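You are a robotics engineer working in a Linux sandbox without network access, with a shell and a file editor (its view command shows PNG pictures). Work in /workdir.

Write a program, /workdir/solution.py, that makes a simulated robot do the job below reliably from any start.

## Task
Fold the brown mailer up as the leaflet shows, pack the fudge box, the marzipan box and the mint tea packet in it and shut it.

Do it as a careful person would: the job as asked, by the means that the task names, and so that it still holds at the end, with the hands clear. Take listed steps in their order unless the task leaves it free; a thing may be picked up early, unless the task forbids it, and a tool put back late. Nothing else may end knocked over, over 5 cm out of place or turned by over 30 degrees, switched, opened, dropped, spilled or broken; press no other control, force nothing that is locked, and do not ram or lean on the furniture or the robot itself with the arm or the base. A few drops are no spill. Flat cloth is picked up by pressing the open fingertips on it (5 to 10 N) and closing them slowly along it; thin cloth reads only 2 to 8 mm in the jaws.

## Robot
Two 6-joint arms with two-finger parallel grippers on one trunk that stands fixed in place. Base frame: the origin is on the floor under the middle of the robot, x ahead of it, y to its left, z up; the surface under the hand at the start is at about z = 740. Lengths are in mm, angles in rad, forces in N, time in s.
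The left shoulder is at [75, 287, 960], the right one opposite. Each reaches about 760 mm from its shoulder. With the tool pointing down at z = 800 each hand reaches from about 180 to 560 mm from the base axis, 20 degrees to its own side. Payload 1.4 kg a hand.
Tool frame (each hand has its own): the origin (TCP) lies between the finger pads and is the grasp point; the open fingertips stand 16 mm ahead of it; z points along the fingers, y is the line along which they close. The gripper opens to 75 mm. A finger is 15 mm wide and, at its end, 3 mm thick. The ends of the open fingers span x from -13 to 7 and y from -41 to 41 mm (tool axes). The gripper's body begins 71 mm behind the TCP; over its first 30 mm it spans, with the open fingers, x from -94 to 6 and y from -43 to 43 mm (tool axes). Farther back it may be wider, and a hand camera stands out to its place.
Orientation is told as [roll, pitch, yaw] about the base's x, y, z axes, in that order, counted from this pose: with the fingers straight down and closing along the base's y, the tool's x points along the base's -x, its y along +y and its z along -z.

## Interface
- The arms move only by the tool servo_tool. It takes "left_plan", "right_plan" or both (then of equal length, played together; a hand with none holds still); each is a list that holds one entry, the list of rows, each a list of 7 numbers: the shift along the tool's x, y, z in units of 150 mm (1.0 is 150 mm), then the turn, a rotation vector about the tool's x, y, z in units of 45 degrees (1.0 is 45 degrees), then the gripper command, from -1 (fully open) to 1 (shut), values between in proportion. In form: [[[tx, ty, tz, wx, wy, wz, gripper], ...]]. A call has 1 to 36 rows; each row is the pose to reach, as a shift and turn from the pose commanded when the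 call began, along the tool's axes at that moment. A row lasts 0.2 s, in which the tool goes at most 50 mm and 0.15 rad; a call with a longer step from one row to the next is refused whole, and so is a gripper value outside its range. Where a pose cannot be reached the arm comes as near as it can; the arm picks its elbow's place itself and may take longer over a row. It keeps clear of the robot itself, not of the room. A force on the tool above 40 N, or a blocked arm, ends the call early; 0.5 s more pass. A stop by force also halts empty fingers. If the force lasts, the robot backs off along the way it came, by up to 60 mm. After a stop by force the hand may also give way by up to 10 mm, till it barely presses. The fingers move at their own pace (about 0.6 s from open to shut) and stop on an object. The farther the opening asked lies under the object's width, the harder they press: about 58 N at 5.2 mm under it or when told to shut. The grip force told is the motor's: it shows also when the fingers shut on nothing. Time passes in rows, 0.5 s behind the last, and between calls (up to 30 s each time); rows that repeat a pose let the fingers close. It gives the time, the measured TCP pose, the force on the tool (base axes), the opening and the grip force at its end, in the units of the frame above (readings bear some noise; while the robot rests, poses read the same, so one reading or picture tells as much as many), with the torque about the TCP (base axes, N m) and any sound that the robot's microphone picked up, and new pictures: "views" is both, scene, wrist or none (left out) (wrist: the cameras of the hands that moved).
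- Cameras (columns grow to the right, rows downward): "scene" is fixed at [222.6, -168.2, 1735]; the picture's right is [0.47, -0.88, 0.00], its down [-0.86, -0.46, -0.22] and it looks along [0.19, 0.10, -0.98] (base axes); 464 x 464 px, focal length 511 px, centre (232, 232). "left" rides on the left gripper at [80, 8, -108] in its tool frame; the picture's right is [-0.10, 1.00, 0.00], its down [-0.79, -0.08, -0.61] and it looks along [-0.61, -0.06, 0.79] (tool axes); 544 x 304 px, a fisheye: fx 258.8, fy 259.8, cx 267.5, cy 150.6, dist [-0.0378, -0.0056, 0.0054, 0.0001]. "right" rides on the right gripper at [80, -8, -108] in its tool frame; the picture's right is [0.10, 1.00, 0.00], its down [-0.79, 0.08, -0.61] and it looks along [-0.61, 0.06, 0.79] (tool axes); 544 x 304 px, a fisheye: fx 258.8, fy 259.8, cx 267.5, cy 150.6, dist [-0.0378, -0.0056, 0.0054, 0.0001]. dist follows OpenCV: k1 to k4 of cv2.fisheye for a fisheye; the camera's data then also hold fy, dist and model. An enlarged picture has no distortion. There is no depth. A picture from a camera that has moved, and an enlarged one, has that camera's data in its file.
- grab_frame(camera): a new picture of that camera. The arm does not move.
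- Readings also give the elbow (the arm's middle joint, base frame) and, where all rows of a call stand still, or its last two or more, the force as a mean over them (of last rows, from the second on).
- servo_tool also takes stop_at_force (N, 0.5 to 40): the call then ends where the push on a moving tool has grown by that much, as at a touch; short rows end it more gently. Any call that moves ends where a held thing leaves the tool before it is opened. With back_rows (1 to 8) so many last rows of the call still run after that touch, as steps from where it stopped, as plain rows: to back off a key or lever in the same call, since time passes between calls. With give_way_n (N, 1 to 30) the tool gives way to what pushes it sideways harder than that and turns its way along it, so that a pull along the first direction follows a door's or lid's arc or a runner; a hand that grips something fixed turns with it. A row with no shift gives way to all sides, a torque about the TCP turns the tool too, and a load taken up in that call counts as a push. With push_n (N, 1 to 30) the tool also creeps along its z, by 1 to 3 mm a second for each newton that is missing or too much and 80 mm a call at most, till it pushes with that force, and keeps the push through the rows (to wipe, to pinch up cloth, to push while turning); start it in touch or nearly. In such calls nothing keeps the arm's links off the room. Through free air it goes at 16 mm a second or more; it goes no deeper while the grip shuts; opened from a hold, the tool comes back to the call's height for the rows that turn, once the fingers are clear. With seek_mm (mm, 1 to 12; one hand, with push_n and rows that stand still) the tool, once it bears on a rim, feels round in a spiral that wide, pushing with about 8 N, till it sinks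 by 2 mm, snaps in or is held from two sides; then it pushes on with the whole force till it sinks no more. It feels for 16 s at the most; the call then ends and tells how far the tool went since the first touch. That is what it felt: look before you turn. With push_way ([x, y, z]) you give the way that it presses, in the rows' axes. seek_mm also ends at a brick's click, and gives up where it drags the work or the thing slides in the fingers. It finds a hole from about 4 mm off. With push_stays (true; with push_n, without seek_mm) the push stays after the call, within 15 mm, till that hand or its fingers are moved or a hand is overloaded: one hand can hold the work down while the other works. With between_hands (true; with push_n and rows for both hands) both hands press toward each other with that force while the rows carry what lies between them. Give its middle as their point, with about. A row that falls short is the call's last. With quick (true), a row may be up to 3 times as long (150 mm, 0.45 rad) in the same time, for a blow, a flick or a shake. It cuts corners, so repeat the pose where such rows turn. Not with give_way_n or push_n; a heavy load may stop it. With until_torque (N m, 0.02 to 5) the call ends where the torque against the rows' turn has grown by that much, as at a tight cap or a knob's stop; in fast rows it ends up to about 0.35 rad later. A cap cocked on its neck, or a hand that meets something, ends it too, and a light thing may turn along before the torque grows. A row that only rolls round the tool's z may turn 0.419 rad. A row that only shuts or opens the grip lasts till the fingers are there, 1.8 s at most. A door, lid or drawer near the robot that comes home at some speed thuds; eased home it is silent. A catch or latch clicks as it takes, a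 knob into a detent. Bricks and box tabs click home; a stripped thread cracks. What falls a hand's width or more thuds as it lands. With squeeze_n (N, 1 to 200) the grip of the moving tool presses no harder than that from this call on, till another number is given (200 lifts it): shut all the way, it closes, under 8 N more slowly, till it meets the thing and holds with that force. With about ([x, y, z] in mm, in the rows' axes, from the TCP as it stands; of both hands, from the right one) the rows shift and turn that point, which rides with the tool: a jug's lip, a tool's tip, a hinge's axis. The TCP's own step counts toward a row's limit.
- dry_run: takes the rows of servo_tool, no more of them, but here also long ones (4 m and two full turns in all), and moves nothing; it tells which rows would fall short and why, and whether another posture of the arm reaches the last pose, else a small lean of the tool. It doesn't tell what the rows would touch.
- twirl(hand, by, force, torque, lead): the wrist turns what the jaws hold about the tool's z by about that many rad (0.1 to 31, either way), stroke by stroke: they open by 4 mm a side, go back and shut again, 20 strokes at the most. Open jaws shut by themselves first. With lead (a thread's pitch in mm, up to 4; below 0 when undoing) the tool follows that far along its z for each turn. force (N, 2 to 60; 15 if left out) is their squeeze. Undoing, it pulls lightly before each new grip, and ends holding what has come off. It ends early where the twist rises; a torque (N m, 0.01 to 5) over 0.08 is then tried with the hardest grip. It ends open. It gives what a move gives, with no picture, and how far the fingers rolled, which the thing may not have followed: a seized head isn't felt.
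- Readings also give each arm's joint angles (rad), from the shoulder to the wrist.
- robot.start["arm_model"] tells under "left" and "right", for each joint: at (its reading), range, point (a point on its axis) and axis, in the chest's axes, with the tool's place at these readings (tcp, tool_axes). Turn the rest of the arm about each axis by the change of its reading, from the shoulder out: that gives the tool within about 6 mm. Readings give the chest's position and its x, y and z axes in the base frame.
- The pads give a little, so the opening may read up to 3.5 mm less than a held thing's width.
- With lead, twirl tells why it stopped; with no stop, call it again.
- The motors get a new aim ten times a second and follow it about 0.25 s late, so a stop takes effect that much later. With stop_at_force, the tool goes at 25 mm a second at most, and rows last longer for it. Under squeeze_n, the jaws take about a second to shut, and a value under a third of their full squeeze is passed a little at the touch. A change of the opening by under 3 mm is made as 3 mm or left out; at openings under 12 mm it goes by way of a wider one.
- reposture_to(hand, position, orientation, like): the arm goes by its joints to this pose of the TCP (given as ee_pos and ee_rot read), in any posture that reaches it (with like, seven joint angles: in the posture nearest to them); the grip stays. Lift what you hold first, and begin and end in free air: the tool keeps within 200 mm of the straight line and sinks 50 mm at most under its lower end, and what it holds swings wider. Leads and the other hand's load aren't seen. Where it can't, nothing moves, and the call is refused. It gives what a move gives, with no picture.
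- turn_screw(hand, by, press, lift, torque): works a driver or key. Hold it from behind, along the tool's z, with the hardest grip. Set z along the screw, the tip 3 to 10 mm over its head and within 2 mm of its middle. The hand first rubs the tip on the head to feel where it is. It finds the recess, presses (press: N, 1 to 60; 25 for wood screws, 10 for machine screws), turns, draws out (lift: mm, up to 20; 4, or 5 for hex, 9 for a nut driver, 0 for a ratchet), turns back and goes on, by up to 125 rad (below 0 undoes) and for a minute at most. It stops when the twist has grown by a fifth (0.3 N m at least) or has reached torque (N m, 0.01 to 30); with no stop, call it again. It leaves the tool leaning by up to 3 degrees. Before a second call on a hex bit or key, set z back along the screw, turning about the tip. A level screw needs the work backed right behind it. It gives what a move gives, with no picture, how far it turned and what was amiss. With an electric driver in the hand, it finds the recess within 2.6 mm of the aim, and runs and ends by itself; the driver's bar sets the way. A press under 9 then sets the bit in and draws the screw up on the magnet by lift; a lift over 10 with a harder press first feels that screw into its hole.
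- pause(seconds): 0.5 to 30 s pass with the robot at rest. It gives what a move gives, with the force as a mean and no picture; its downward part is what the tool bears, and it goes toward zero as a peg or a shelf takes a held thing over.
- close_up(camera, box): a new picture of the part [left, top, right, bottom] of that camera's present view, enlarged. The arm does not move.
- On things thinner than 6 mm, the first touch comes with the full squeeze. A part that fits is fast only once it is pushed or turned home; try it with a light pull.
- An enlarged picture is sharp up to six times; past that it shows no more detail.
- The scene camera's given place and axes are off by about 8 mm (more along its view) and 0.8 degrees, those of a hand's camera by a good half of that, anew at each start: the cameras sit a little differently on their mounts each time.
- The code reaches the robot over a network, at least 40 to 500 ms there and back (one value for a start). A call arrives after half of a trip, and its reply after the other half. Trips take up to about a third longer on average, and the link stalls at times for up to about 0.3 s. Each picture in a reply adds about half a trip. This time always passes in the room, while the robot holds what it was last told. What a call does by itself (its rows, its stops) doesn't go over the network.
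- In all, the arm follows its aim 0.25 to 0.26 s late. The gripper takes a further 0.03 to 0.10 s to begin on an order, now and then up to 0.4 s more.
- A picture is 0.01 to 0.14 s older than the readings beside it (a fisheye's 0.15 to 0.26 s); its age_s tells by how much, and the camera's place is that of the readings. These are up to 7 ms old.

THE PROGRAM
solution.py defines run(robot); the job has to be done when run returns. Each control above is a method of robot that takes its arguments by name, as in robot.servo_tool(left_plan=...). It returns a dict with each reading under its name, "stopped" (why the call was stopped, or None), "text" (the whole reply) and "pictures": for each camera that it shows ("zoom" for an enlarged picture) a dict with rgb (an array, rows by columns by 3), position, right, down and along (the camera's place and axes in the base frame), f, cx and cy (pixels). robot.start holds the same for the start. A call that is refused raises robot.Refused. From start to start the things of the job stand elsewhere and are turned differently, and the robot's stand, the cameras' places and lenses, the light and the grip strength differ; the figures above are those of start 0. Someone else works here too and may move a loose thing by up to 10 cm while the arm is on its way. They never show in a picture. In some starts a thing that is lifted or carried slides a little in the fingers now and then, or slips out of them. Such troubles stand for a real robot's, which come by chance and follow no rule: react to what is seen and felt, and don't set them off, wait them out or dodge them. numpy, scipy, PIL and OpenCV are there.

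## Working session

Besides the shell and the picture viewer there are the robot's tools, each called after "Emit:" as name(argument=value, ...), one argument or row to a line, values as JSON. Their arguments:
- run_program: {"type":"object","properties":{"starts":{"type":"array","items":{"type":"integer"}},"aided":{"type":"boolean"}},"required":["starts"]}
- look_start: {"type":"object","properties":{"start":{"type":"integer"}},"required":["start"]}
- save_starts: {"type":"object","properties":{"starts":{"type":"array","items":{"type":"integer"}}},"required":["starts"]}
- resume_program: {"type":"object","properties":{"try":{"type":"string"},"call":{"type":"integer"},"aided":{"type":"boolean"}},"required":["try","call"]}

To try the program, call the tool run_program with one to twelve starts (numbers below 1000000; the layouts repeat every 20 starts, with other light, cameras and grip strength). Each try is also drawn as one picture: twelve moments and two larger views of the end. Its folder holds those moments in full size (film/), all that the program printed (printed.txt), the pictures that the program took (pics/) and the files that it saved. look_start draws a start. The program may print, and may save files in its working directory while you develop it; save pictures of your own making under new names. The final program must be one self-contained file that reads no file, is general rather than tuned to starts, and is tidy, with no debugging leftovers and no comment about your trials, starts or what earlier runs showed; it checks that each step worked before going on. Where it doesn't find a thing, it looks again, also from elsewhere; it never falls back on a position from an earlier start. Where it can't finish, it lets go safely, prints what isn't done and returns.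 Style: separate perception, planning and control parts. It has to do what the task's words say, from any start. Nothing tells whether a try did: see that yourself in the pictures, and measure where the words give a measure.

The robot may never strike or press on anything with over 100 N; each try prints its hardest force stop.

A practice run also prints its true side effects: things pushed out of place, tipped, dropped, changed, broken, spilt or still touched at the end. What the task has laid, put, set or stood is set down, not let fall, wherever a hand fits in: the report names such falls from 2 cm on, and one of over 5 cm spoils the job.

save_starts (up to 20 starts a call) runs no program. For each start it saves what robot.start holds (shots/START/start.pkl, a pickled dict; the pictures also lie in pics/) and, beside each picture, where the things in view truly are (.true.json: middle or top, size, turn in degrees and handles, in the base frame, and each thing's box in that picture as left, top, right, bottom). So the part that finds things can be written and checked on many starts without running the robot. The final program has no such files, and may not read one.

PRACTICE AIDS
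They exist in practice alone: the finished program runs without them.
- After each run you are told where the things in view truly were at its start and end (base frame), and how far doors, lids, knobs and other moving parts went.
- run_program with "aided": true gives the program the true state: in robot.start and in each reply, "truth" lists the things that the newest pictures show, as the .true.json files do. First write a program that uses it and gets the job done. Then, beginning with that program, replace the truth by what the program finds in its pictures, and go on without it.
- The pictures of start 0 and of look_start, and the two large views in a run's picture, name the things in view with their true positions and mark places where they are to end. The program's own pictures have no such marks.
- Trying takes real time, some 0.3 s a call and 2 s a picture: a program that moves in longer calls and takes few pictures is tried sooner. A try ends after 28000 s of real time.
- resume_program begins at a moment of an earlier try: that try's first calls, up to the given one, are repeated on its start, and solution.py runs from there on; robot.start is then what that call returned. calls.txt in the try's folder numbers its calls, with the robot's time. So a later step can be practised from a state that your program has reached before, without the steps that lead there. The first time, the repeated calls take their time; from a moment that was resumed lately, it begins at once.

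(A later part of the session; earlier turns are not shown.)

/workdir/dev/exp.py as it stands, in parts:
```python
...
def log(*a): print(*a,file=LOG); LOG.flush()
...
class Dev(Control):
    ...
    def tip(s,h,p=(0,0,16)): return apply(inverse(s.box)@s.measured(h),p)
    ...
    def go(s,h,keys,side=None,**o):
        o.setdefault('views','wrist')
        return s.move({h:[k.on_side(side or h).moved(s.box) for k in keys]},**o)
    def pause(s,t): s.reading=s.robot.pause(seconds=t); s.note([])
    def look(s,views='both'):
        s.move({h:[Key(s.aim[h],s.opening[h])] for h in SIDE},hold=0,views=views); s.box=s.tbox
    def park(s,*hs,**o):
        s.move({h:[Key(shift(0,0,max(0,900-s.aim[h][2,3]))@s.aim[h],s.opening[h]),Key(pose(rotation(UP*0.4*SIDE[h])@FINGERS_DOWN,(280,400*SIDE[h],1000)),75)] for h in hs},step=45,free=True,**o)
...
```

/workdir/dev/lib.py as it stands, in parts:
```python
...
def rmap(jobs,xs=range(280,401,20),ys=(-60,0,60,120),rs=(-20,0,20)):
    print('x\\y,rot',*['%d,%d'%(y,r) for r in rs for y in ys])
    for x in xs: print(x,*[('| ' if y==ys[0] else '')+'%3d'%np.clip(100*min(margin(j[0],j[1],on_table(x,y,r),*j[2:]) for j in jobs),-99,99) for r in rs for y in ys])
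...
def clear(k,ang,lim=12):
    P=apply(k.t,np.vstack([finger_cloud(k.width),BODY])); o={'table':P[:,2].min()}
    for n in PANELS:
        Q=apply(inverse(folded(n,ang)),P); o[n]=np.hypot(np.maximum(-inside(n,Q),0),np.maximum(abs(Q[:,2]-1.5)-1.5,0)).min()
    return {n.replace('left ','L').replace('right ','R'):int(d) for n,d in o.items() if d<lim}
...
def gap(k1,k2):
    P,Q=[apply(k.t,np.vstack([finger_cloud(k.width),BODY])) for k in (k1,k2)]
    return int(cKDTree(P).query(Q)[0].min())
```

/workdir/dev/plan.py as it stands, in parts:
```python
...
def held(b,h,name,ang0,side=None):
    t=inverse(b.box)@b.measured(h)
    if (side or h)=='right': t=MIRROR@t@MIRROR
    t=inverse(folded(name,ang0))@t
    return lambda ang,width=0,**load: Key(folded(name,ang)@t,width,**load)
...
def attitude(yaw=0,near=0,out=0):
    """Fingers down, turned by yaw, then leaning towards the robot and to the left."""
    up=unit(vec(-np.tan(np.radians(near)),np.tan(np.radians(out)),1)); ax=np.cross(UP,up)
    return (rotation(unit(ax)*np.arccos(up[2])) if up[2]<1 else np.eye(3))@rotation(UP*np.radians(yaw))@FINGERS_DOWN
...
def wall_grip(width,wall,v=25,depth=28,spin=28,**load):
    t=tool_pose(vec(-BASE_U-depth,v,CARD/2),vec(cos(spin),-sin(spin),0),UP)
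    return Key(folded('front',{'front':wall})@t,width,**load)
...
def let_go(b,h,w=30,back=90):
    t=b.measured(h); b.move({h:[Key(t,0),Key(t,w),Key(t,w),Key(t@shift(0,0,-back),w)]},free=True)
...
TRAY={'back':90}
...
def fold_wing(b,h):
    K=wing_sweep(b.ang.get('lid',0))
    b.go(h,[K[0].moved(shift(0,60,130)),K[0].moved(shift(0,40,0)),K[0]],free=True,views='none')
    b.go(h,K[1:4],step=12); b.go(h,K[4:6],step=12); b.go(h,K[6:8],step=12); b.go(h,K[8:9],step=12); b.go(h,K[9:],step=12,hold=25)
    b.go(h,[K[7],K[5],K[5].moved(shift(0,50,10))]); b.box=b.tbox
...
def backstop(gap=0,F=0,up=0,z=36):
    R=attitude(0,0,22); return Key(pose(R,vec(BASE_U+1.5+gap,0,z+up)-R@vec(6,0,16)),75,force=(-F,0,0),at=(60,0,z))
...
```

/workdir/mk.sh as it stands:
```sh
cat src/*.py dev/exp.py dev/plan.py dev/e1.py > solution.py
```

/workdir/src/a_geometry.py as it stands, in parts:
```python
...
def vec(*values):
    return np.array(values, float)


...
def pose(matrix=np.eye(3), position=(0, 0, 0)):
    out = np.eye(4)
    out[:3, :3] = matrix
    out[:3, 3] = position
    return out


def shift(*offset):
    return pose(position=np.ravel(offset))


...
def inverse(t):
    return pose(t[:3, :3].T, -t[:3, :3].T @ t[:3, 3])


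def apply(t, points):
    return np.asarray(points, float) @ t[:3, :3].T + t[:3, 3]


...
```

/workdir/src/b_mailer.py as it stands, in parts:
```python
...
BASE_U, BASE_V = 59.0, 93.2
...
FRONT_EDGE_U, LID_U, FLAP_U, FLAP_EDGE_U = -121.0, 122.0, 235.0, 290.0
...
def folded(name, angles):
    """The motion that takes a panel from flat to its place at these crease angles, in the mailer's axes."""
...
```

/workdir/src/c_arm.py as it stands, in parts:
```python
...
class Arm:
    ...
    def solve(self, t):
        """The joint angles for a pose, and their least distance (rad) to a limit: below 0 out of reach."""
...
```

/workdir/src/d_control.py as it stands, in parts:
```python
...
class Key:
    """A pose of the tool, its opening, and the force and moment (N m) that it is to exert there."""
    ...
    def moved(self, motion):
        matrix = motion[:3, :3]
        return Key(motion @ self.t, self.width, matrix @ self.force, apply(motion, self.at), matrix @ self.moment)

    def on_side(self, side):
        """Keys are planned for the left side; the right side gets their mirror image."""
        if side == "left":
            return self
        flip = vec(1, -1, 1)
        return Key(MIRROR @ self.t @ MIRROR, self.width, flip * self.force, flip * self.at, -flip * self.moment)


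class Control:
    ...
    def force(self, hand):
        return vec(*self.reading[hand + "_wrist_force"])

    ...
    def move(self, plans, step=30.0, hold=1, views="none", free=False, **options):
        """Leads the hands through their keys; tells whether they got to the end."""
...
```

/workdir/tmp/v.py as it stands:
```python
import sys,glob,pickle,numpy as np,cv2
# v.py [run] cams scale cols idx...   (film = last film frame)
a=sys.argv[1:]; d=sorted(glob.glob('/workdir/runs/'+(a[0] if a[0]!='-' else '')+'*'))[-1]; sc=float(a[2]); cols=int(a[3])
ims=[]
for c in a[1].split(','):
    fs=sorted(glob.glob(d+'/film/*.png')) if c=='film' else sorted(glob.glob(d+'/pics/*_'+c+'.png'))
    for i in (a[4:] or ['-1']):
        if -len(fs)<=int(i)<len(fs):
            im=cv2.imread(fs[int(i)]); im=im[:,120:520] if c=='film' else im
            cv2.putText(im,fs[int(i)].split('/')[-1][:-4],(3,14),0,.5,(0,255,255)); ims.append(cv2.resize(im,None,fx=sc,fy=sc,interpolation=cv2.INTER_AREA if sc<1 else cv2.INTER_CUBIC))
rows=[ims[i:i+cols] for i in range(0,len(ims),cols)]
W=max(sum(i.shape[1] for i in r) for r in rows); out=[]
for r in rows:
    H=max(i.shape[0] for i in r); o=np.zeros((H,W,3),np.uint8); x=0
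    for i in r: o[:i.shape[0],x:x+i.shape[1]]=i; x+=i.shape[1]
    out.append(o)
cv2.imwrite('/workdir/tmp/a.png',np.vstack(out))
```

View /workdir/tmp/b.png

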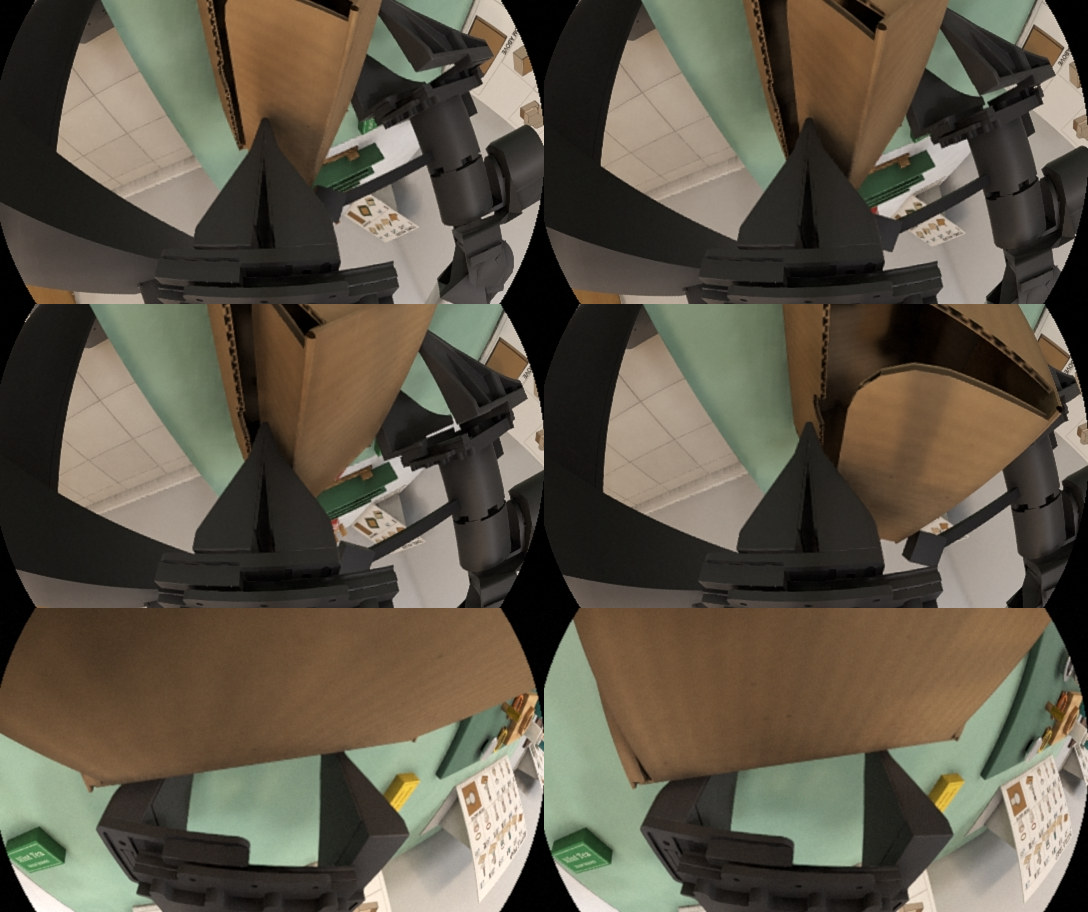

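```bash
cd /workdir; cat >> dev/plan.py <<'P'
def tuck_key(lid,flap,f0,b=40,near=0,w=70,v=0,gap=0,share=1.0,out=25):
    """Front finger on the flap; the rear finger takes its share of the lid's moment."""
    A={**TRAY,'lid':lid,'flap':flap}; F=folded('flap',A); L=folded('lid',A); P=apply(F,(FLAP_U+b,v,-gap)); R=attitude(-90,near,out)
    t=pose(R,P-R@vec(6,w/2*np.sign(-R[0,1]),16)); Q=apply(t,(6,w/2*np.sign(R[0,1]),16)); q=apply(inverse(L),Q)
    Mf=min(11.5*max(flap-f0,0),170+3.0*flap); Ml=min(14*max(lid,0),200+3.0*lid)
    arms=[P-apply(L,(FLAP_U,v,1.5)),P-vec(BASE_U,v,64.5)]
    f=np.linalg.solve([[-r[2],r[0]] for r in arms],[Mf,Ml]); f=vec(f[0],0,f[1])
    n=F[:3,2]*Mf/b; r=(Ml-(arms[1][0]*n[2]-arms[1][2]*n[0]))/(q[0]-LID_U); r=L[:3,2]*max(r,0)
    k=Key(t,w,force=f*(1-share)+share*(n+r),at=P,moment=share*np.cross(Q-P,r)/1000); k.info=(P.round(),q.round(1)[[0,2]]-(LID_U,0),k.force.round(1)); return k
P
python3 - <<'P'
exec(open('/workdir/dev/lib.py').read())
K=[]
for l,f,b,near,w,sh in ((2,58,40,0,70,0),(12,70,40,0,70,0),(30,76,40,0,70,0),(46,78,40,5,70,0),(50,90,40,5,70,0),(53,100,40,5,70,0),(56,106,40,5,70,0),(60,106,38,5,70,1),(64,105,33,5,70,1),(68,103,28,5,70,1),(72,101,22,5,70,1),(76,99,16,3,70,1)):
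    k=tuck_key(l,f,54,b,near,w,share=sh); K.append(k); print(l,f,*k.info,gap(k,backstop().on_side('right')),clear(k,{'back':90,'front':90,'lid':l,'flap':f},6))
rmap([('left',K)],xs=range(340,421,20))
rmap([('right',[backstop(0,10)])],xs=range(340,421,20))
P
```

```text
2 58 [ 21.   0. 199.] [133.  -35.3] [ 0.2  0.  -1.5] 17 {'flap': 0}
12 70 [ -4.   0. 182.] [113.5 -29.9] [ 1.2  0.  -4.9] 12 {'flap': 0}
30 76 [-36.   0. 153.] [ 89.1 -20.7] [ 3.   0.  -5.8] 7 {'flap': 0}
46 78 [-56.   0. 122.] [ 76.4 -12.1] [ 4.6  0.  -5.2] 12 {'flap': 0}
50 90 [-54.   0. 107.] [64.6 -7.6] [ 8.3  0.  -6.2] 13 {'flap': 0}
53 100 [-51.   0.  98.] [55.1 -5.3] [ 9.9  0.  -6.3] 15 {'lid': 5, 'flap': 0}
56 106 [-48.   0.  90.] [48.7 -3.2] [10.8  0.  -6. ] 9 {'lid': 3, 'flap': 0}
60 106 [-50.   0.  84.] [46.3 -1.2] [ 9.3  0.  -8.6] 4 {'lid': 1, 'flap': 0}
64 105 [-50.   0.  82.] [45.6 -1.8] [11.2  0.  -9.4] 2 {'lid': 1, 'flap': 0}
68 103 [-52.   0.  79.] [45.5 -2.1] [ 13.9   0.  -10. ] 1 {'lid': 2, 'flap': 0}
72 101 [-53.   0.  78.] [45.6 -3.4] [ 18.6   0.  -11.1] 1 {'lid': 3, 'flap': 0}
76 99 [-54.   0.  76.] [44.9 -2.6] [ 26.5   0.  -12.8] 0 {'lid': 2, 'flap': 0}
x\y,rot -60,-20 0,-20 60,-20 120,-20 -60,0 0,0 60,0 120,0 -60,20 0,20 60,20 120,20
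340 |  -3  22  27  26 |  36  44  46  44 |  54  60  62  59
360 | -34  14  21  21 |  26  39  42  40 |  49  56  59  57
380 | -68   1  14  16 |  -5  32  37  36 |  42  52  55  54
400 | -99 -28   4   9 | -38  23  30  31 |  22  46  50  50
420 | -99 -65 -14   0 | -73  -5  22  25 | -10  39  45  46
x\y,rot -60,-20 0,-20 60,-20 120,-20 -60,0 0,0 60,0 120,0 -60,20 0,20 60,20 120,20
340 |  99  99  99  91 |  77  76  69  51 |  53  47  28 -59
360 |  97  97  93  84 |  71  69  61  17 |  45  37  -8 -96
380 |  92  91  86  77 |  64  61  52 -19 |  36  24 -47 -99
400 |  86  84  79  58 |  57  52  19 -57 |  25 -16 -88 -99
420 |  79  77  71  21 |  48  39 -20 -97 |  -2 -58 -99 -99
```

```bash
cd /workdir; cat >> dev/plan.py <<'P'
def backstop(gap=0,F=0,up=0,z=36,v=22,out=28):
    R=attitude(0,0,out); return Key(pose(R,vec(BASE_U+1.5+gap,v,z+up)-R@vec(6,0,16)),75,force=(-F,0,0),at=(60,0,z))
def lid_press(lid,N,w=70,s=85,near=0,v=8,fu=0):
    R=attitude(-90,near,25); P=apply(folded('lid',{**TRAY,'lid':lid}),(LID_U+s,v,0))
    return Key(pose(R,P-R@vec(6,w/2*np.sign(R[0,1]),16)),w,force=(fu,0,-N),at=P)
P
cat > dev/e1.py <<'P'
def main(b):
    b.look(); h='left'; o='right'; l,f=b.ang['lid'],b.ang['flap']
    P=lambda l,a,bb=40,near=5,**k: tuck_key(l,a,f,bb,near,v=8,**{'share':0,**k})
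    b.go(h,[P(l,f,near=0,gap=15).moved(shift(0,0,50)),P(l,f,near=0,gap=12)],free=True)
    b.go(h,[P(l+2,f+4,near=0),P(12,f+16,near=0),P(30,f+22,near=0),P(46,f+24)],step=10); b.box=b.tbox
    b.go(o,[backstop(40,up=120).moved(shift(0,120,0)),backstop(25,up=60),backstop(8)],free=True); b.go(o,[backstop(0,2)],step=6)
    def both(k,F=None): b.move({h:[k.moved(b.box)],o:[backstop(0,k.force[0]-1 if F is None else F).on_side(o).moved(b.box)]},step=8,views='wrist'); log(k.at.round(),b.tip(h,(6,35,16)).round(),b.tip(h,(6,-35,16)).round())
    for k in (P(50,88),P(53,98),P(56,104),P(60,104,38,share=1),P(66,103,31,share=1)):
        k.force[0]=min(k.force[0],9); both(k)
    both(lid_press(73,11,s=46,near=5,fu=6),6)
    both(lid_press(78,11,s=48,near=2,fu=1),2)
    both(lid_press(85,11,s=50,near=-3),0)
    b.go(o,[backstop(15),backstop(25,up=70)]); b.park(o); b.box=b.tbox
    b.go(h,[lid_press(88,10,s=70,near=-5),lid_press(90,12,s=95,near=-5)],step=5,hold=3)
    b.go(h,[lid_press(90,20,s=95,near=-5)],step=5,hold=30)
    b.go(h,[lid_press(88,0,s=95,near=-5),lid_press(88,0,s=95,near=-5).moved(shift(0,0,60))],step=6); b.look(); b.pause(20); b.look()
P
sh mk.sh; python3 - <<'P'
exec(open('/workdir/dev/lib.py').read())
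for k in (tuck_key(30,76,54,v=8),tuck_key(60,104,54,38,5,v=8),lid_press(73,11,s=46,near=5),lid_press(85,11,s=50,near=-3)): print(gap(k,backstop().on_side('right')),apply(k.t,[(6,35,16),(6,-35,16)]).round())
print(apply(backstop().t,[(6,37,16),(6,-37,16)]).round())
P
```

```text
36 [[ 34.   8. 153.]
 [-36.   8. 153.]]
27 [[ 19.   9.  90.]
 [-51.   8.  85.]]
20 [[ 15.   8.  79.]
 [-54.   7.  74.]]
20 [[  9.   8.  70.]
 [-61.   9.  74.]]
[[ 60.  55.  19.]
 [ 60. -11.  53.]]
```

Emit:
resume_program(
  try="081_start5",
  call=207,
  aided=true,
)

```text
start 5: the program ran to its end; ended at 573 s after 22 calls; force stops 0; side effects: gift box lid is still touched; gift box flap is still touched; picture: runs/083_start5/film.png
truly, at the start (base frame, mm): brown mailer middle [386.0, 24.0, 741.0], turned -97.0 degrees; fudge box middle [598.0, 234.0, 749.0], turned -13.0 degrees; brown mailer inside top [390.0, 23.0, 743.0], turned -97.0 degrees; marzipan box middle [415.0, -254.0, 749.0], turned -15.0 degrees; mint tea packet middle [544.0, -218.0, 749.0], turned 103.0 degrees; waste strainer middle [361.0, 481.0, 765.0], turned -90.0 degrees; waste bowl middle [361.0, 571.0, 780.0], turned -90.0 degrees; brown mailer right inner wall middle [362.0, -169.0, 741.0], turned to 0.0 degrees (shut 90.0, open 0.0); brown mailer right front ear middle [283.0, -80.0, 741.0], turned to -0.0 degrees (shut 90.0, open 0.0); brown mailer right wall top middle [366.0, -135.0, 741.0], turned to 0.0 degrees (shut 90.0, open 0.0); brown mailer right outer wall middle [370.0, -100.0, 741.0], turned to -0.0 degrees (shut 90.0, open 0.0); thumb screw middle [451.0, 481.0, 779.0], turned -90.0 degrees; brown mailer right back ear middle [460.0, -103.0, 741.0], turned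 to 0.0 degrees (shut 90.0, open 0.0); waste gasket middle [451.0, 571.0, 765.0], turned -90.0 degrees; brown mailer front wall middle [297.0, 35.0, 741.0], turned to 0.0 degrees (shut 90.0, open 0.0); long slat middle [461.0, -353.0, 770.0], turned -180.0 degrees
truly, at the end (base frame, mm): brown mailer middle [325.0, 40.0, 744.0], turned -94.0 degrees; fudge box middle [598.0, 234.0, 749.0], turned -13.0 degrees; brown mailer inside top [329.0, 39.0, 745.0], turned -94.0 degrees; marzipan box middle [415.0, -254.0, 749.0], turned -15.0 degrees; mint tea packet middle [544.0, -218.0, 749.0], turned 103.0 degrees; brown mailer tuck flap middle [308.0, 41.0, 890.0], turned to 95.2 degrees (shut 90.0, open 0.0); brown mailer lid middle [359.0, 37.0, 855.0], turned to 30.0 degrees (shut 90.0, open 0.0); brown mailer left lid wing middle [344.0, 121.0, 845.0], turned to 88.6 degrees (shut 90.0, open 0.0); brown mailer right lid wing middle [332.0, -38.0, 845.0], turned to 101.6 degrees (shut 90.0, open 0.0); brown mailer left wall top middle [334.0, 129.0, 807.0], turned to 84.7 degrees (shut 90.0, open 0.0); brown mailer front wall middle [267.0, 44.0, 777.0], turned to 89.5 degrees (shut 90.0, open 0.0); brown mailer right wall top middle [320.0, -51.0, 807.0], turned to 81.0 degrees (shut 90.0, open 0.0); brown mailer back wall middle [384.0, 35.0, 773.0], turned to 90.3 degrees (shut 90.0, open 0.0); brown mailer left inner wall middle [332.0, 126.0, 776.0], turned to 94.6 degrees (shut 90.0, open 0.0); brown mailer left outer wall middle [333.0, 133.0, 775.0], turned to 89.6 degrees (shut 90.0, open 0.0); brown mailer right outer wall middle [319.0, -54.0, 775.0], turned to 89.6 degrees (shut 90.0, open 0.0)
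truly, parts that move: brown mailer right inner wall turns from 90 (shut) to 0 (open) degrees: 0 at the start, 0 to 98.3 on the way, 98.3 at the end; brown mailer right front ear turns from 90 (shut) to 0 (open) degrees: -0 at the start, -0 to -0 on the way, -0 at the end; brown mailer right wall top turns from 90 (shut) to 0 (open) degrees: 0 at the start, 0 to 81 on the way, 81 at the end; brown mailer right outer wall turns from 90 (shut) to 0 (open) degrees: -0 at the start, -0 to 89.7 on the way, 89.6 at the end; brown mailer right back ear turns from 90 (shut) to 0 (open) degrees: 0 at the start, 0 to 0 on the way, 0 at the end; brown mailer front wall turns from 90 (shut) to 0 (open) degrees: 0 at the start, 0 to 89.5 on the way, 89.5 at the end; brown mailer left lid wing turns from 90 (shut) to 0 (open) degrees: 88.6 at the start, 88.6 to 88.6 on the way, 88.6 at the end; brown mailer left wall top turns from 90 (shut) to 0 (open) degrees: 84.7 at the start, 84.7 to 84.7 on the way, 84.7 at the end
```

```bash
cd /workdir; ./lg "" 220
```

```text
resume 0.3 081_
208 L[-109 363 242] r1 F[-2 -1 -2] w75/0 R[-70 -434 244] r1 F[4 -2 2] w75/0 M[372 32 741]-3 t0
209 L[68 6 208] r2 F[-5 2 -2] w70/0 M[372 32 741]-3 t0
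210 L[-9 3 124] r2 F[5 -3 3] w70/0 M[383 30 742]-2 t0 back=91 flap=88 lid=44
211 R[71 -25 40] r1 F[4 0 7] w75/0 M[388 30 741]-3 t0 flap=84
212 R[70 -24 39] r2 F[8 -4 13] w74/0 M[388 30 741]-3 t0 flap=81 lid=47
213 L[-6 7 113] r4 F[-7 4 2] w70/1 R[66 -22 38] r6 F[5 -4 11] w75/0 M[386 32 741]-2 t0 flap=105 [-55 8 108] [29 12 116] [-40 12 105]
214 L[0 6 105] r5 F[-7 2 5] w70/2 R[66 -22 38] r7 F[3 -5 13] w75/0 M[386 32 741]-2 t0 flap=115 [-52 8 98] [35 11 108] [-34 11 98]
215 L[-2 4 98] r6 F[-6 1 8] w70/2 R[66 -22 38] r7 F[6 -4 12] w75/0 M[386 32 741]-2 t0 [-50 8 91] [33 10 101] [-36 9 91]
216 L[-3 4 92] r4 F[-5 0 12] w71/5 R[66 -22 38] r7 F[6 -4 12] w75/0 M[386 32 741]-2 t0 [-51 8 85] [32 10 94] [-37 9 85]
217 L[-3 4 90] r3 F[-8 4 17] w71/8 R[66 -22 38] r7 F[5 -4 11] w75/0 M[386 32 742]-2 t0 [-52 8 80] [32 9 93] [-37 9 83]
218 L[-4 3 85] r3 F[-8 2 23] w73/18 R[67 -21 36] r5 F[2 -5 7] w75/0 M[386 32 742]-2 t0 lid=51 [15 8 79] [31 8 87] [-39 8 77]
219 L[-7 4 81] r8 F[-10 2 22] w74/26 R[70 -20 35] r3 F[11 0 6] w75/0 M[386 32 742]-2 t0 [12 8 76] [28 10 82] [-41 10 75]
220 L[-4 5 80] r9 F[-12 5 27] w74/30 R[75 -20 37] r2 F[10 0 6] w75/0 M[387 33 743]-3 t2 [9 8 70] [31 10 80] [-39 12 76]
221 R[93 -20 98] r0 F[-3 0 -3] w75/0 M[390 33 758]-3 t17 lid=67
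222 R[-86 -432 238] r1 F[1 1 -2] w75/0 M[387 30 759]-4 t18 lid=69
223 L[-21 -1 78] r15 F[2 6 21] w74/27 M[384 30 741]-4 t0 back=91 lid=51
224 L[-22 0 75] r17 F[2 4 22] w74/27 M[384 30 741]-4 t0
225 L[-65 2 119] r0 F[0 0 0] w70/2 row 15 (left hand): the held thing le M[329 38 742]-4 t0 flap=106 lid=31
226 R[-75 -435 241] r1 F[-4 2 -3] w75/0 L[-69 4 132] r1 F[1 0 -4] w70/2 M[325 40 744]-4 t2 flap=97
227 L[-69 4 132] r1 F[1 0 -3] w70/2 R[-75 -435 241] r1 F[-5 2 -3] w75/0 M[325 40 744]-4 t2
228 M[325 40 744]-4 t2
229 L[-6 -2 134] r1 F[2 0 -1] w70/2 R[-12 -441 241] r1 F[-2 1 0] w75/0 M[325 40 744]-4 t2
```

```bash
cd /workdir; python3 tmp/v.py 083 left 0.8 3 2 3 4 6 8 9 10 12 13
```

```text
(no output)
```

View /workdir/tmp/a.png

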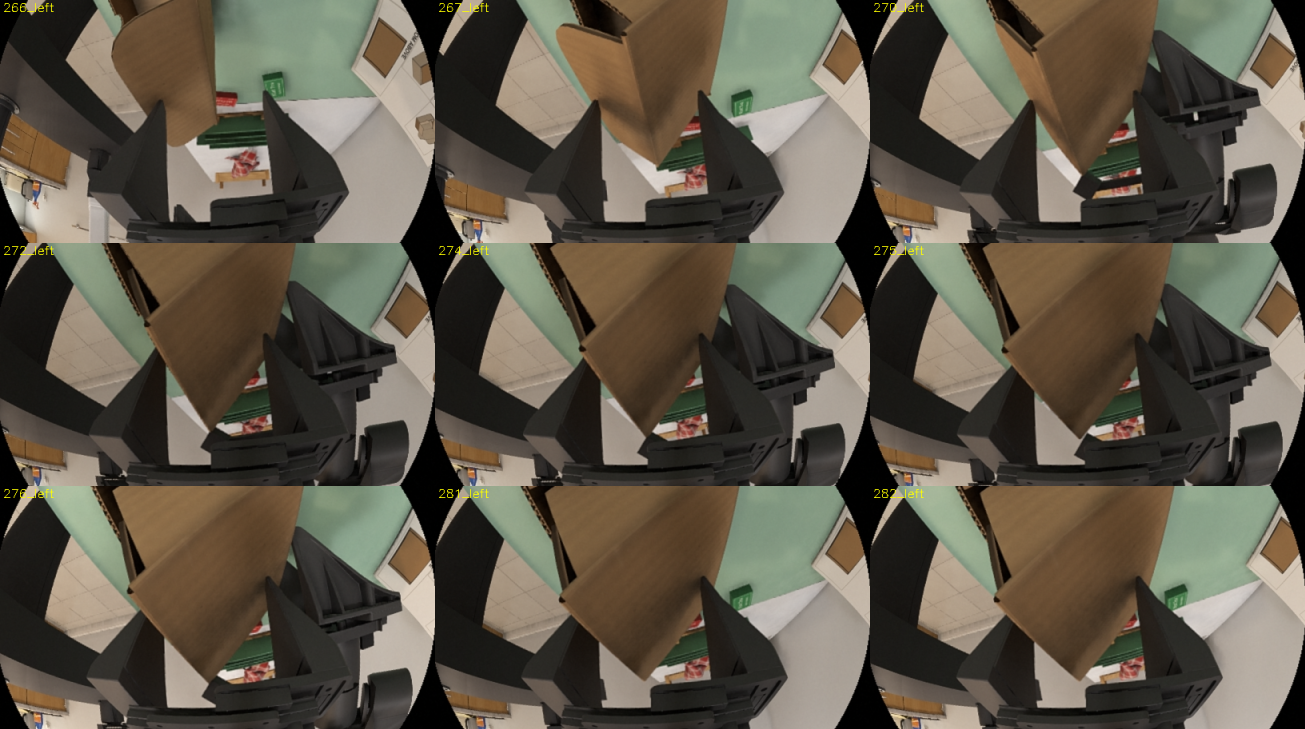

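```bash
cd /workdir; cat >> dev/plan.py <<'P'
def hold_tray(b,h,goal=None,N=18,v=35):
    G=lambda w,back=0: Key(wall_grip(w,90,v).t@shift(0,0,-back),w)
    b.go(h,[G(36,130),G(36,55)],step=40,views='none',free=True); b.go(h,[G(36)],step=15,views='none'); b.go(h,[G(0)],hold=4); b.box=b.tbox
    H=held(b,h,'base',{})
    if goal is not None: b.box=goal; b.go(h,[H({})],step=15); b.box=b.tbox; H=held(b,h,'base',{})
    b.go(h,[H({},force=(0,0,-N),at=(-55,v,30))]); b.box=b.tbox
P
cat > dev/e1.py <<'P'
def main(b):
    b.look(); h='left'; o='right'
    hold_tray(b,o); fold_wing(b,h); b.park(h); let_go(b,o,36); b.park(o); b.look()
    l,f=b.ang['lid'],b.ang['flap']
    P=lambda l,a,bb=40,near=5,**k: tuck_key(l,a,f,bb,near,v=8,**{'share':0,**k})
    b.go(o,[backstop(40,up=120).moved(shift(0,120,0)),backstop(25,up=60),backstop(8)],free=True); b.go(o,[backstop(0,2)],step=6); b.box=b.tbox
    def both(*K,F=None): b.move({h:[k.moved(b.box) for k in K],o:[backstop(0,k.force[0]-1 if F is None else F).on_side(o).moved(b.box) for k in K]},step=8,views='wrist'); log(K[-1].at.round(),b.tip(h,(6,35,16)).round(),b.tip(h,(6,-35,16)).round())
    b.go(h,[P(l,f,near=0,gap=15).moved(shift(0,0,50)),P(l,f,near=0,gap=12)],free=True)
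    both(P(l+2,f+4,near=0),P(12,f+16,near=0),P(30,f+22,near=0),P(46,f+24))
    for k in (P(50,88),P(53,98),P(56,104),P(60,104,38,share=1),P(66,103,31,share=1)):
        k.force[0]=min(k.force[0],8); both(k)
    both(lid_press(73,11,s=46,near=5,fu=6),F=6)
    both(lid_press(78,11,s=48,near=2,fu=1),F=2)
    both(lid_press(85,11,s=50,near=-3),F=0)
    b.go(o,[backstop(15),backstop(25,up=70)]); b.park(o); b.box=b.tbox
    b.go(h,[lid_press(88,10,s=70,near=-5),lid_press(90,12,s=95,near=-5)],step=5,hold=3)
    b.go(h,[lid_press(90,20,s=95,near=-5)],step=5,hold=30)
    b.go(h,[lid_press(88,0,s=95,near=-5),lid_press(88,0,s=95,near=-5).moved(shift(0,0,60))],step=6); b.look(); b.pause(20); b.look()
P
sh mk.sh
```

```text
(no output)
```

Emit:
resume_program(
  try="081_start5",
  call=207,
  aided=true,
)

```text
start 5: the program ran to its end; ended at 612 s after 37 calls; force stops 0; side effects: gift box flap is still touched; picture: runs/084_start5/film.png
truly, at the start (base frame, mm): brown mailer middle [386.0, 24.0, 741.0], turned -97.0 degrees; fudge box middle [598.0, 234.0, 749.0], turned -13.0 degrees; brown mailer inside top [390.0, 23.0, 743.0], turned -97.0 degrees; marzipan box middle [415.0, -254.0, 749.0], turned -15.0 degrees; mint tea packet middle [544.0, -218.0, 749.0], turned 103.0 degrees; waste strainer middle [361.0, 481.0, 765.0], turned -90.0 degrees; waste bowl middle [361.0, 571.0, 780.0], turned -90.0 degrees; brown mailer right inner wall middle [362.0, -169.0, 741.0], turned to 0.0 degrees (shut 90.0, open 0.0); brown mailer right front ear middle [283.0, -80.0, 741.0], turned to -0.0 degrees (shut 90.0, open 0.0); brown mailer right wall top middle [366.0, -135.0, 741.0], turned to 0.0 degrees (shut 90.0, open 0.0); brown mailer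 right outer wall middle [370.0, -100.0, 741.0], turned to -0.0 degrees (shut 90.0, open 0.0); thumb screw middle [451.0, 481.0, 779.0], turned -90.0 degrees; brown mailer right back ear middle [460.0, -103.0, 741.0], turned to 0.0 degrees (shut 90.0, open 0.0); waste gasket middle [451.0, 571.0, 765.0], turned -90.0 degrees; brown mailer front wall middle [297.0, 35.0, 741.0], turned to 0.0 degrees (shut 90.0, open 0.0); long slat middle [461.0, -353.0, 770.0], turned -180.0 degrees
truly, at the end (base frame, mm): brown mailer middle [246.0, 65.0, 760.0], turned -107.0 degrees; fudge box middle [598.0, 234.0, 749.0], turned -13.0 degrees; brown mailer inside top [250.0, 64.0, 760.0], turned -107.0 degrees; marzipan box middle [415.0, -254.0, 749.0], turned -15.0 degrees; mint tea packet middle [544.0, -218.0, 749.0], turned 103.0 degrees; brown mailer tuck flap middle [276.0, 56.0, 926.0], turned to 53.6 degrees (shut 90.0, open 0.0); brown mailer lid middle [310.0, 46.0, 858.0], turned to 29.0 degrees (shut 90.0, open 0.0); brown mailer left lid wing middle [310.0, 127.0, 854.0], turned to 99.3 degrees (shut 90.0, open 0.0); brown mailer right lid wing middle [266.0, -22.0, 854.0], turned to 101.6 degrees (shut 90.0, open 0.0); brown mailer left wall top middle [290.0, 146.0, 820.0], turned to 84.7 degrees (shut 90.0, open 0.0); brown mailer front wall middle [201.0, 78.0, 808.0], turned to 89.4 degrees (shut 90.0, open 0.0); brown mailer right wall top middle [239.0, -27.0, 820.0], turned to 81.0 degrees (shut 90.0, open 0.0); brown mailer back wall middle [309.0, 46.0, 771.0], turned to 89.1 degrees (shut 90.0, open 0.0); brown mailer left inner wall middle [280.0, 145.0, 791.0], turned to 94.6 degrees (shut 90.0, open 0.0); brown mailer left outer wall middle [282.0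, 152.0, 790.0], turned to 89.6 degrees (shut 90.0, open 0.0); brown mailer left front ear middle [250.0, 158.0, 799.0], turned to 89.5 degrees (shut 90.0, open 0.0)
truly, parts that move: brown mailer right inner wall turns from 90 (shut) to 0 (open) degrees: 0 at the start, 0 to 98.3 on the way, 98.3 at the end; brown mailer right front ear turns from 90 (shut) to 0 (open) degrees: -0 at the start, -0 to 89.5 on the way, 89.5 at the end; brown mailer right wall top turns from 90 (shut) to 0 (open) degrees: 0 at the start, 0 to 81 on the way, 81 at the end; brown mailer right outer wall turns from 90 (shut) to 0 (open) degrees: -0 at the start, -0 to 89.6 on the way, 89.6 at the end; brown mailer right back ear turns from 90 (shut) to 0 (open) degrees: 0 at the start, 0 to 89.5 on the way, 89.5 at the end; brown mailer front wall turns from 90 (shut) to 0 (open) degrees: 0 at the start, 0 to 89.6 on the way, 89.4 at the end; brown mailer left lid wing turns from 90 (shut) to 0 (open) degrees: 88.6 at the start, 88.6 to 166.4 on the way, 99.3 at the end; brown mailer left wall top turns from 90 (shut) to 0 (open) degrees: 84.7 at the start, 84.7 to 84.7 on the way, 84.7 at the end
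```

```bash
cd /workdir; ./lg "" 200
```

```text
resume 0.3 081_
208 L[-109 363 242] r1 F[-2 -1 -2] w75/0 R[-70 -434 244] r1 F[4 -2 2] w75/0 M[372 32 741]-3 t0
209 R[-62 -63 76] r1 F[1 -1 3] w36/0 M[372 32 741]-3 t0
210 R[-61 -37 29] r1 F[-2 -3 3] w36/0 M[372 32 741]-3 t0
211 R[-60 -36 28] r0 F[-3 -3 2] w2/52 M[374 32 743]-3 t2
212 R[-63 -41 25] r6 F[1 1 22] w2/52 M[374 32 743]-3 t2
213 L[105 120 117] r2 F[7 3 -2] w50/0 M[374 32 743]-3 t2
214 L[36 101 117] r2 F[2 2 -3] w56/0 M[374 32 743]-3 t2
215 L[44 72 125] r1 F[6 3 -3] w54/0 Lwing=108 M[374 32 743]-3 t2
216 L[51 52 127] r1 F[5 2 -3] w36/1 Lwing=144 M[374 32 743]-3 t2
217 L[52 46 127] r1 F[2 2 -2] w26/0 Lwing=151 M[374 32 743]-3 t1 lid=-3
218 L[52 43 127] r0 F[0 2 -1] w13/1 Lwing=166 M[374 32 743]-3 t1 lid=0
219 L[48 121 139] r1 F[-6 -2 2] w54/0 Lwing=100 M[374 32 743]-3 t1
220 L[-112 360 246] r1 F[4 3 2] w75/0 M[374 32 743]-3 t1
221 R[-59 -82 103] r1 F[2 2 -3] w36/0 M[373 32 741]-3 t0
222 R[-69 -437 243] r1 F[-5 2 -2] w75/0 M[373 32 741]-3 t0
223 L[-112 361 246] r1 F[2 1 0] w75/0 R[-70 -437 243] r1 F[-4 1 -2] w75/0 M[373 32 741]-3 t0
224 R[71 -24 37] r1 F[1 -1 1] w75/0 M[373 32 741]-3 t0
225 R[59 -26 30] r1 F[5 2 -2] w75/0 M[365 32 741]-4 t0
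226 L[70 6 215] r1 F[0 0 2] w70/0 M[365 32 741]-4 t0
227 L[-4 4 126] r1 F[4 -3 -1] w70/0 R[56 -26 33] r1 F[-4 -2 1] w75/0 M[356 32 741]-4 t0 flap=56 lid=16 [-56 8 122] [31 9 128] [-38 10 118]
228 L[6 3 116] r2 F[2 -1 2] w70/0 R[46 -27 32] r2 F[2 0 -0] w75/0 M[346 33 741]-6 t0 flap=69 lid=10 [-55 8 108] [41 9 120] [-27 8 107]
229 L[9 3 108] r2 F[-5 2 5] w69/0 R[46 -28 31] r2 F[3 1 -2] w75/0 M[345 33 742]-7 t1 flap=80 [-52 8 98] [44 8 112] [-25 8 99]
230 L[11 3 103] r2 F[-4 0 12] w69/0 R[49 -29 30] r2 F[4 0 -2] w75/0 M[345 33 746]-7 t4 flap=88 lid=16 [-50 8 91] [46 9 107] [-23 8 94]
231 L[17 2 100] r2 F[-8 3 17] w69/0 R[56 -29 29] r4 F[5 -1 -2] w75/0 M[346 33 753]-7 t11 lid=25 [-51 8 85] [52 8 105] [-16 7 90]
232 L[20 2 98] r3 F[-5 2 21] w70/0 R[60 -30 28] r5 F[5 -1 -3] w75/0 M[347 33 757]-7 t15 lid=30 [-52 8 80] [54 8 103] [-14 7 87]
233 L[14 3 88] r7 F[-3 2 19] w70/1 R[69 -32 25] r6 F[12 0 -3] w75/0 M[349 34 768]-9 t27 flap=81 lid=49 [15 8 79] [49 8 93] [-19 8 78]
234 L[13 3 85] r12 F[-2 2 20] w70/3 R[74 -30 26] r4 F[-2 -5 -2] w75/0 M[349 34 769]-9 t28 lid=50 [12 8 76] [48 9 89] [-21 8 76]
235 L[16 3 81] r13 F[1 2 22] w71/4 R[78 -29 26] r4 F[3 -2 -5] w75/0 M[349 35 772]-10 t31 back=87 lid=54 [9 8 70] [51 8 83] [-18 9 74]
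236 R[95 -23 100] r1 F[-2 0 -3] w75/0 M[349 36 772]-11 t32 back=84 lid=57
237 R[-52 -434 242] r1 F[0 0 -3] w75/0 M[348 36 772]-11 t32
238 L[-8 -4 81] r18 F[8 1 21] w71/8 M[312 42 769]-20 t28
239 L[-11 -3 78] r20 F[8 1 20] w71/8 M[311 42 769]-20 t28
240 L[-68 5 119] r0 F[-4 2 -1] w70/0 row 14 (left hand): the held thing le M[246 65 761]-17 t19 back=89 flap=55 lid=30
241 R[18 -438 243] r1 F[-1 0 -2] w75/0 L[-69 4 132] r1 F[0 0 -3] w70/0 M[245 65 760]-17 t18
242 L[-69 4 132] r1 F[0 0 -3] w70/0 R[18 -438 243] r1 F[0 1 -2] w75/0 M[245 65 760]-17 t18
243 M[246 65 760]-17 t18
244 L[38 -1 133] r1 F[0 -1 -3] w70/0 R[171 -432 244] r1 F[0 0 -0] w75/0 M[246 65 760]-17 t18
```

```bash
cd /workdir; cat > dev/e1.py <<'P'
def main(b):
    b.look(); h='left'; o='right'
    l,f=b.ang['lid'],b.ang['flap']
    P=lambda l,a,bb=40,near=5,**k: tuck_key(l,a,f,bb,near,v=8,**{'share':0,**k})
    def both(*K,F=None): b.move({h:[k.moved(b.box) for k in K],o:[backstop(0,k.force[0]-3 if F is None else F).on_side(o).moved(b.box) for k in K]},step=8,views='wrist'); log(K[-1].at.round(),b.tip(h,(6,35,16)).round(),b.tip(h,(6,-35,16)).round())
    b.go(h,[P(l,f,near=0,gap=15).moved(shift(0,0,50)),P(l,f,near=0,gap=12)],free=True)
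    for k in (P(l+2,f+4,near=0),P(12,f+16,near=0),P(30,f+18,near=0),P(46,f+18)):
        k.force[0]*=.5; b.go(h,[k],step=10); b.box=b.tbox; log(k.at.round(),b.tip(h,(6,-35,16)).round())
    b.go(o,[backstop(40,up=120).moved(shift(0,120,0)),backstop(25,up=60),backstop(8)],free=True); b.go(o,[backstop(3,0)],step=6); b.box=b.tbox
    for k in (P(50,88),P(53,98),P(56,104),P(60,104,38,share=1),P(66,103,31,share=1)):
        k.force[0]=min(k.force[0],8); both(k)
    both(lid_press(73,11,s=46,near=5,fu=6),F=4)
    both(lid_press(78,11,s=48,near=2,fu=1),F=1)
    both(lid_press(85,11,s=50,near=-3),F=0)
    b.go(o,[backstop(15),backstop(25,up=70)]); b.park(o); b.box=b.tbox
    b.go(h,[lid_press(88,10,s=70,near=-5),lid_press(90,12,s=95,near=-5)],step=5,hold=3)
    b.go(h,[lid_press(90,20,s=95,near=-5)],step=5,hold=30)
    b.go(h,[lid_press(88,0,s=95,near=-5),lid_press(88,0,s=95,near=-5).moved(shift(0,0,60))],step=6); b.look(); b.pause(20); b.look()
P
sh mk.sh
```

```text
(no output)
```

Emit:
resume_program(
  try="084_start5",
  call=223,
  aided=true,
)

```text
start 5: the program ran to its end; ended at 613 s after 24 calls; force stops 0; side effects: none; picture: runs/085_start5/film.png
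truly, at the start (base frame, mm): brown mailer middle [386.0, 24.0, 741.0], turned -97.0 degrees; fudge box middle [598.0, 234.0, 749.0], turned -13.0 degrees; brown mailer inside top [390.0, 23.0, 743.0], turned -97.0 degrees; marzipan box middle [415.0, -254.0, 749.0], turned -15.0 degrees; mint tea packet middle [544.0, -218.0, 749.0], turned 103.0 degrees; waste strainer middle [361.0, 481.0, 765.0], turned -90.0 degrees; waste bowl middle [361.0, 571.0, 780.0], turned -90.0 degrees; brown mailer right inner wall middle [362.0, -169.0, 741.0], turned to 0.0 degrees (shut 90.0, open 0.0); brown mailer right front ear middle [283.0, -80.0, 741.0], turned to -0.0 degrees (shut 90.0, open 0.0); brown mailer right wall top middle [366.0, -135.0, 741.0], turned to 0.0 degrees (shut 90.0, open 0.0); brown mailer right outer wall middle [370.0, -100.0, 741.0], turned to -0.0 degrees (shut 90.0, open 0.0); thumb screw middle [451.0, 481.0, 779.0], turned -90.0 degrees; brown mailer right back ear middle [460.0, -103.0, 741.0], turned to 0.0 degrees (shut 90.0, open 0.0); waste gasket middle [451.0, 571.0, 765.0], turned -90.0 degrees; brown mailer front wall middle [297.0, 35.0, 741.0], turned to 0.0 degrees (shut 90.0, open 0.0); long slat middle [461.0, -353.0, 770.0], turned -180.0 degrees
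truly, at the end (base frame, mm): brown mailer middle [345.0, 39.0, 741.0], turned -97.0 degrees; fudge box middle [598.0, 234.0, 749.0], turned -13.0 degrees; brown mailer inside top [349.0, 38.0, 743.0], turned -97.0 degrees; marzipan box middle [415.0, -254.0, 749.0], turned -15.0 degrees; mint tea packet middle [544.0, -218.0, 749.0], turned 103.0 degrees; brown mailer lid middle [345.0, 39.0, 802.0], turned to 91.1 degrees (shut 90.0, open 0.0); brown mailer front wall middle [286.0, 46.0, 773.0], turned to 89.2 degrees (shut 90.0, open 0.0); brown mailer tuck flap middle [289.0, 46.0, 772.0], turned to 88.5 degrees (shut 90.0, open 0.0); brown mailer left wall top middle [356.0, 128.0, 805.0], turned to 84.7 degrees (shut 90.0, open 0.0); brown mailer left lid wing middle [355.0, 116.0, 779.0], turned to 99.3 degrees (shut 90.0, open 0.0); brown mailer right wall top middle [334.0, -51.0, 805.0], turned to 81.0 degrees (shut 90.0, open 0.0); brown mailer left inner wall middle [356.0, 125.0, 774.0], turned to 94.6 degrees (shut 90.0, open 0.0); brown mailer left outer wall middle [357.0, 132.0, 773.0], turned to 89.6 degrees (shut 90.0, open 0.0); brown mailer right lid wing middle [336.0, -38.0, 779.0], turned to 101.5 degrees (shut 90.0, open 0.0); brown mailer back wall middle [403.0, 32.0, 773.0], turned to 91.2 degrees (shut 90.0, open 0.0); brown mailer right inner wall middle [334.0, -47.0, 775.0], turned to 98.3 degrees (shut 90.0, open 0.0)
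truly, parts that move: brown mailer right inner wall turns from 90 (shut) to 0 (open) degrees: 0 at the start, 0 to 98.3 on the way, 98.3 at the end; brown mailer right front ear turns from 90 (shut) to 0 (open) degrees: -0 at the start, -0 to -0 on the way, -0 at the end; brown mailer right wall top turns from 90 (shut) to 0 (open) degrees: 0 at the start, 0 to 81 on the way, 81 at the end; brown mailer right outer wall turns from 90 (shut) to 0 (open) degrees: -0 at the start, -0 to 89.6 on the way, 89.6 at the end; brown mailer right back ear turns from 90 (shut) to 0 (open) degrees: 0 at the start, 0 to 89.5 on the way, 89.5 at the end; brown mailer front wall turns from 90 (shut) to 0 (open) degrees: 0 at the start, 0 to 89.5 on the way, 89.2 at the end; brown mailer left lid wing turns from 90 (shut) to 0 (open) degrees: 88.6 at the start, 88.6 to 166.4 on the way, 99.3 at the end; brown mailer left wall top turns from 90 (shut) to 0 (open) degrees: 84.7 at the start, 84.7 to 84.7 on the way, 84.7 at the end
```

```bash
cd /workdir; ./lg "" 200
```

```text
resume 0.5 084_
224 L[-111 361 246] r1 F[3 1 -0] w75/0 R[-69 -437 243] r1 F[-4 1 -2] w75/0 M[373 32 741]-3 t0
225 L[70 6 211] r1 F[0 1 -1] w70/0 M[373 32 741]-3 t0
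226 L[56 4 197] r1 F[8 -4 4] w70/0 M[373 32 741]-3 t0 flap=65 lid=4 [22 8 199] [21 10 195]
227 L[32 3 179] r1 F[8 -2 5] w70/0 M[373 32 741]-3 t0 flap=78 lid=13 [-4 8 182] [-3 10 177]
228 L[1 4 153] r1 F[6 -2 3] w70/0 M[373 32 741]-3 t0 flap=81 lid=31 [-37 8 155] [-34 10 150]
229 L[-24 6 126] r2 F[5 -2 2] w70/0 M[374 32 741]-3 t0 lid=44 [-58 8 125] [-60 12 121]
230 R[68 -25 39] r1 F[7 0 8] w75/0 M[376 33 741]-3 t0 flap=78 lid=46
231 R[70 -22 35] r0 F[-1 -2 4] w75/0 M[378 33 741]-5 t0 flap=72 lid=47
232 L[-10 5 113] r5 F[-5 2 2] w70/1 R[63 -21 31] r3 F[2 -3 1] w75/0 M[377 34 741]-7 t0 flap=105 lid=49 [-55 8 108] [25 11 115] [-44 10 106]
233 L[-5 6 104] r6 F[-6 0 6] w70/2 R[63 -21 31] r4 F[9 1 -1] w75/0 M[377 34 741]-7 t0 flap=115 lid=53 [-52 8 98] [29 11 106] [-40 11 97]
234 L[-8 6 96] r7 F[-6 -1 8] w70/3 R[63 -21 31] r4 F[9 1 0] w75/0 M[377 34 741]-7 t0 lid=57 [-50 8 91] [27 11 97] [-42 11 90]
235 L[-9 6 89] r5 F[-6 0 5] w70/2 R[63 -21 31] r4 F[8 2 -1] w75/0 M[377 34 741]-7 t0 lid=61 [-51 8 85] [26 11 90] [-44 11 83]
236 L[-10 6 83] r5 F[-5 0 5] w70/2 R[63 -21 31] r4 F[8 1 0] w75/0 M[377 34 741]-7 t0 lid=64 [-52 8 80] [25 11 84] [-45 11 77]
237 L[-13 5 77] r1 F[-2 0 11] w70/2 R[65 -22 31] r3 F[-1 -2 1] w75/0 M[377 34 742]-7 t0 lid=68 [15 8 79] [22 11 78] [-48 10 70]
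238 L[-16 5 77] r5 F[-6 1 13] w71/5 R[67 -21 32] r1 F[-6 -4 1] w75/0 M[377 34 742]-7 t0 [12 8 76] [19 11 77] [-51 11 72]
239 L[-9 6 76] r7 F[-4 2 19] w71/8 R[75 -22 32] r2 F[-1 -3 0] w75/0 M[378 34 749]-7 t7 lid=76 [9 8 70] [26 11 75] [-44 11 73]
240 R[96 -21 96] r1 F[-1 1 -3] w75/0 M[378 34 752]-7 t10 lid=80
241 R[-56 -438 237] r1 F[0 0 -3] w75/0 M[378 34 752]-7 t10
242 L[-60 5 66] r5 F[3 -1 6] w70/1 M[350 37 741]-7 t0 flap=88 lid=91
243 L[-61 5 65] r8 F[1 2 13] w70/1 M[350 37 741]-7 t0
244 L[-67 5 131] r1 F[1 -1 -2] w70/0 M[345 39 741]-7 t0
245 L[-68 5 131] r1 F[1 0 -2] w70/0 R[-41 -441 238] r1 F[2 1 -1] w75/0 M[345 39 741]-7 t0
246 M[345 39 741]-7 t0
247 L[-34 3 132] r1 F[1 -1 -1] w70/0 R[-8 -442 239] r1 F[1 0 -2] w75/0 M[345 39 741]-7 t0
```

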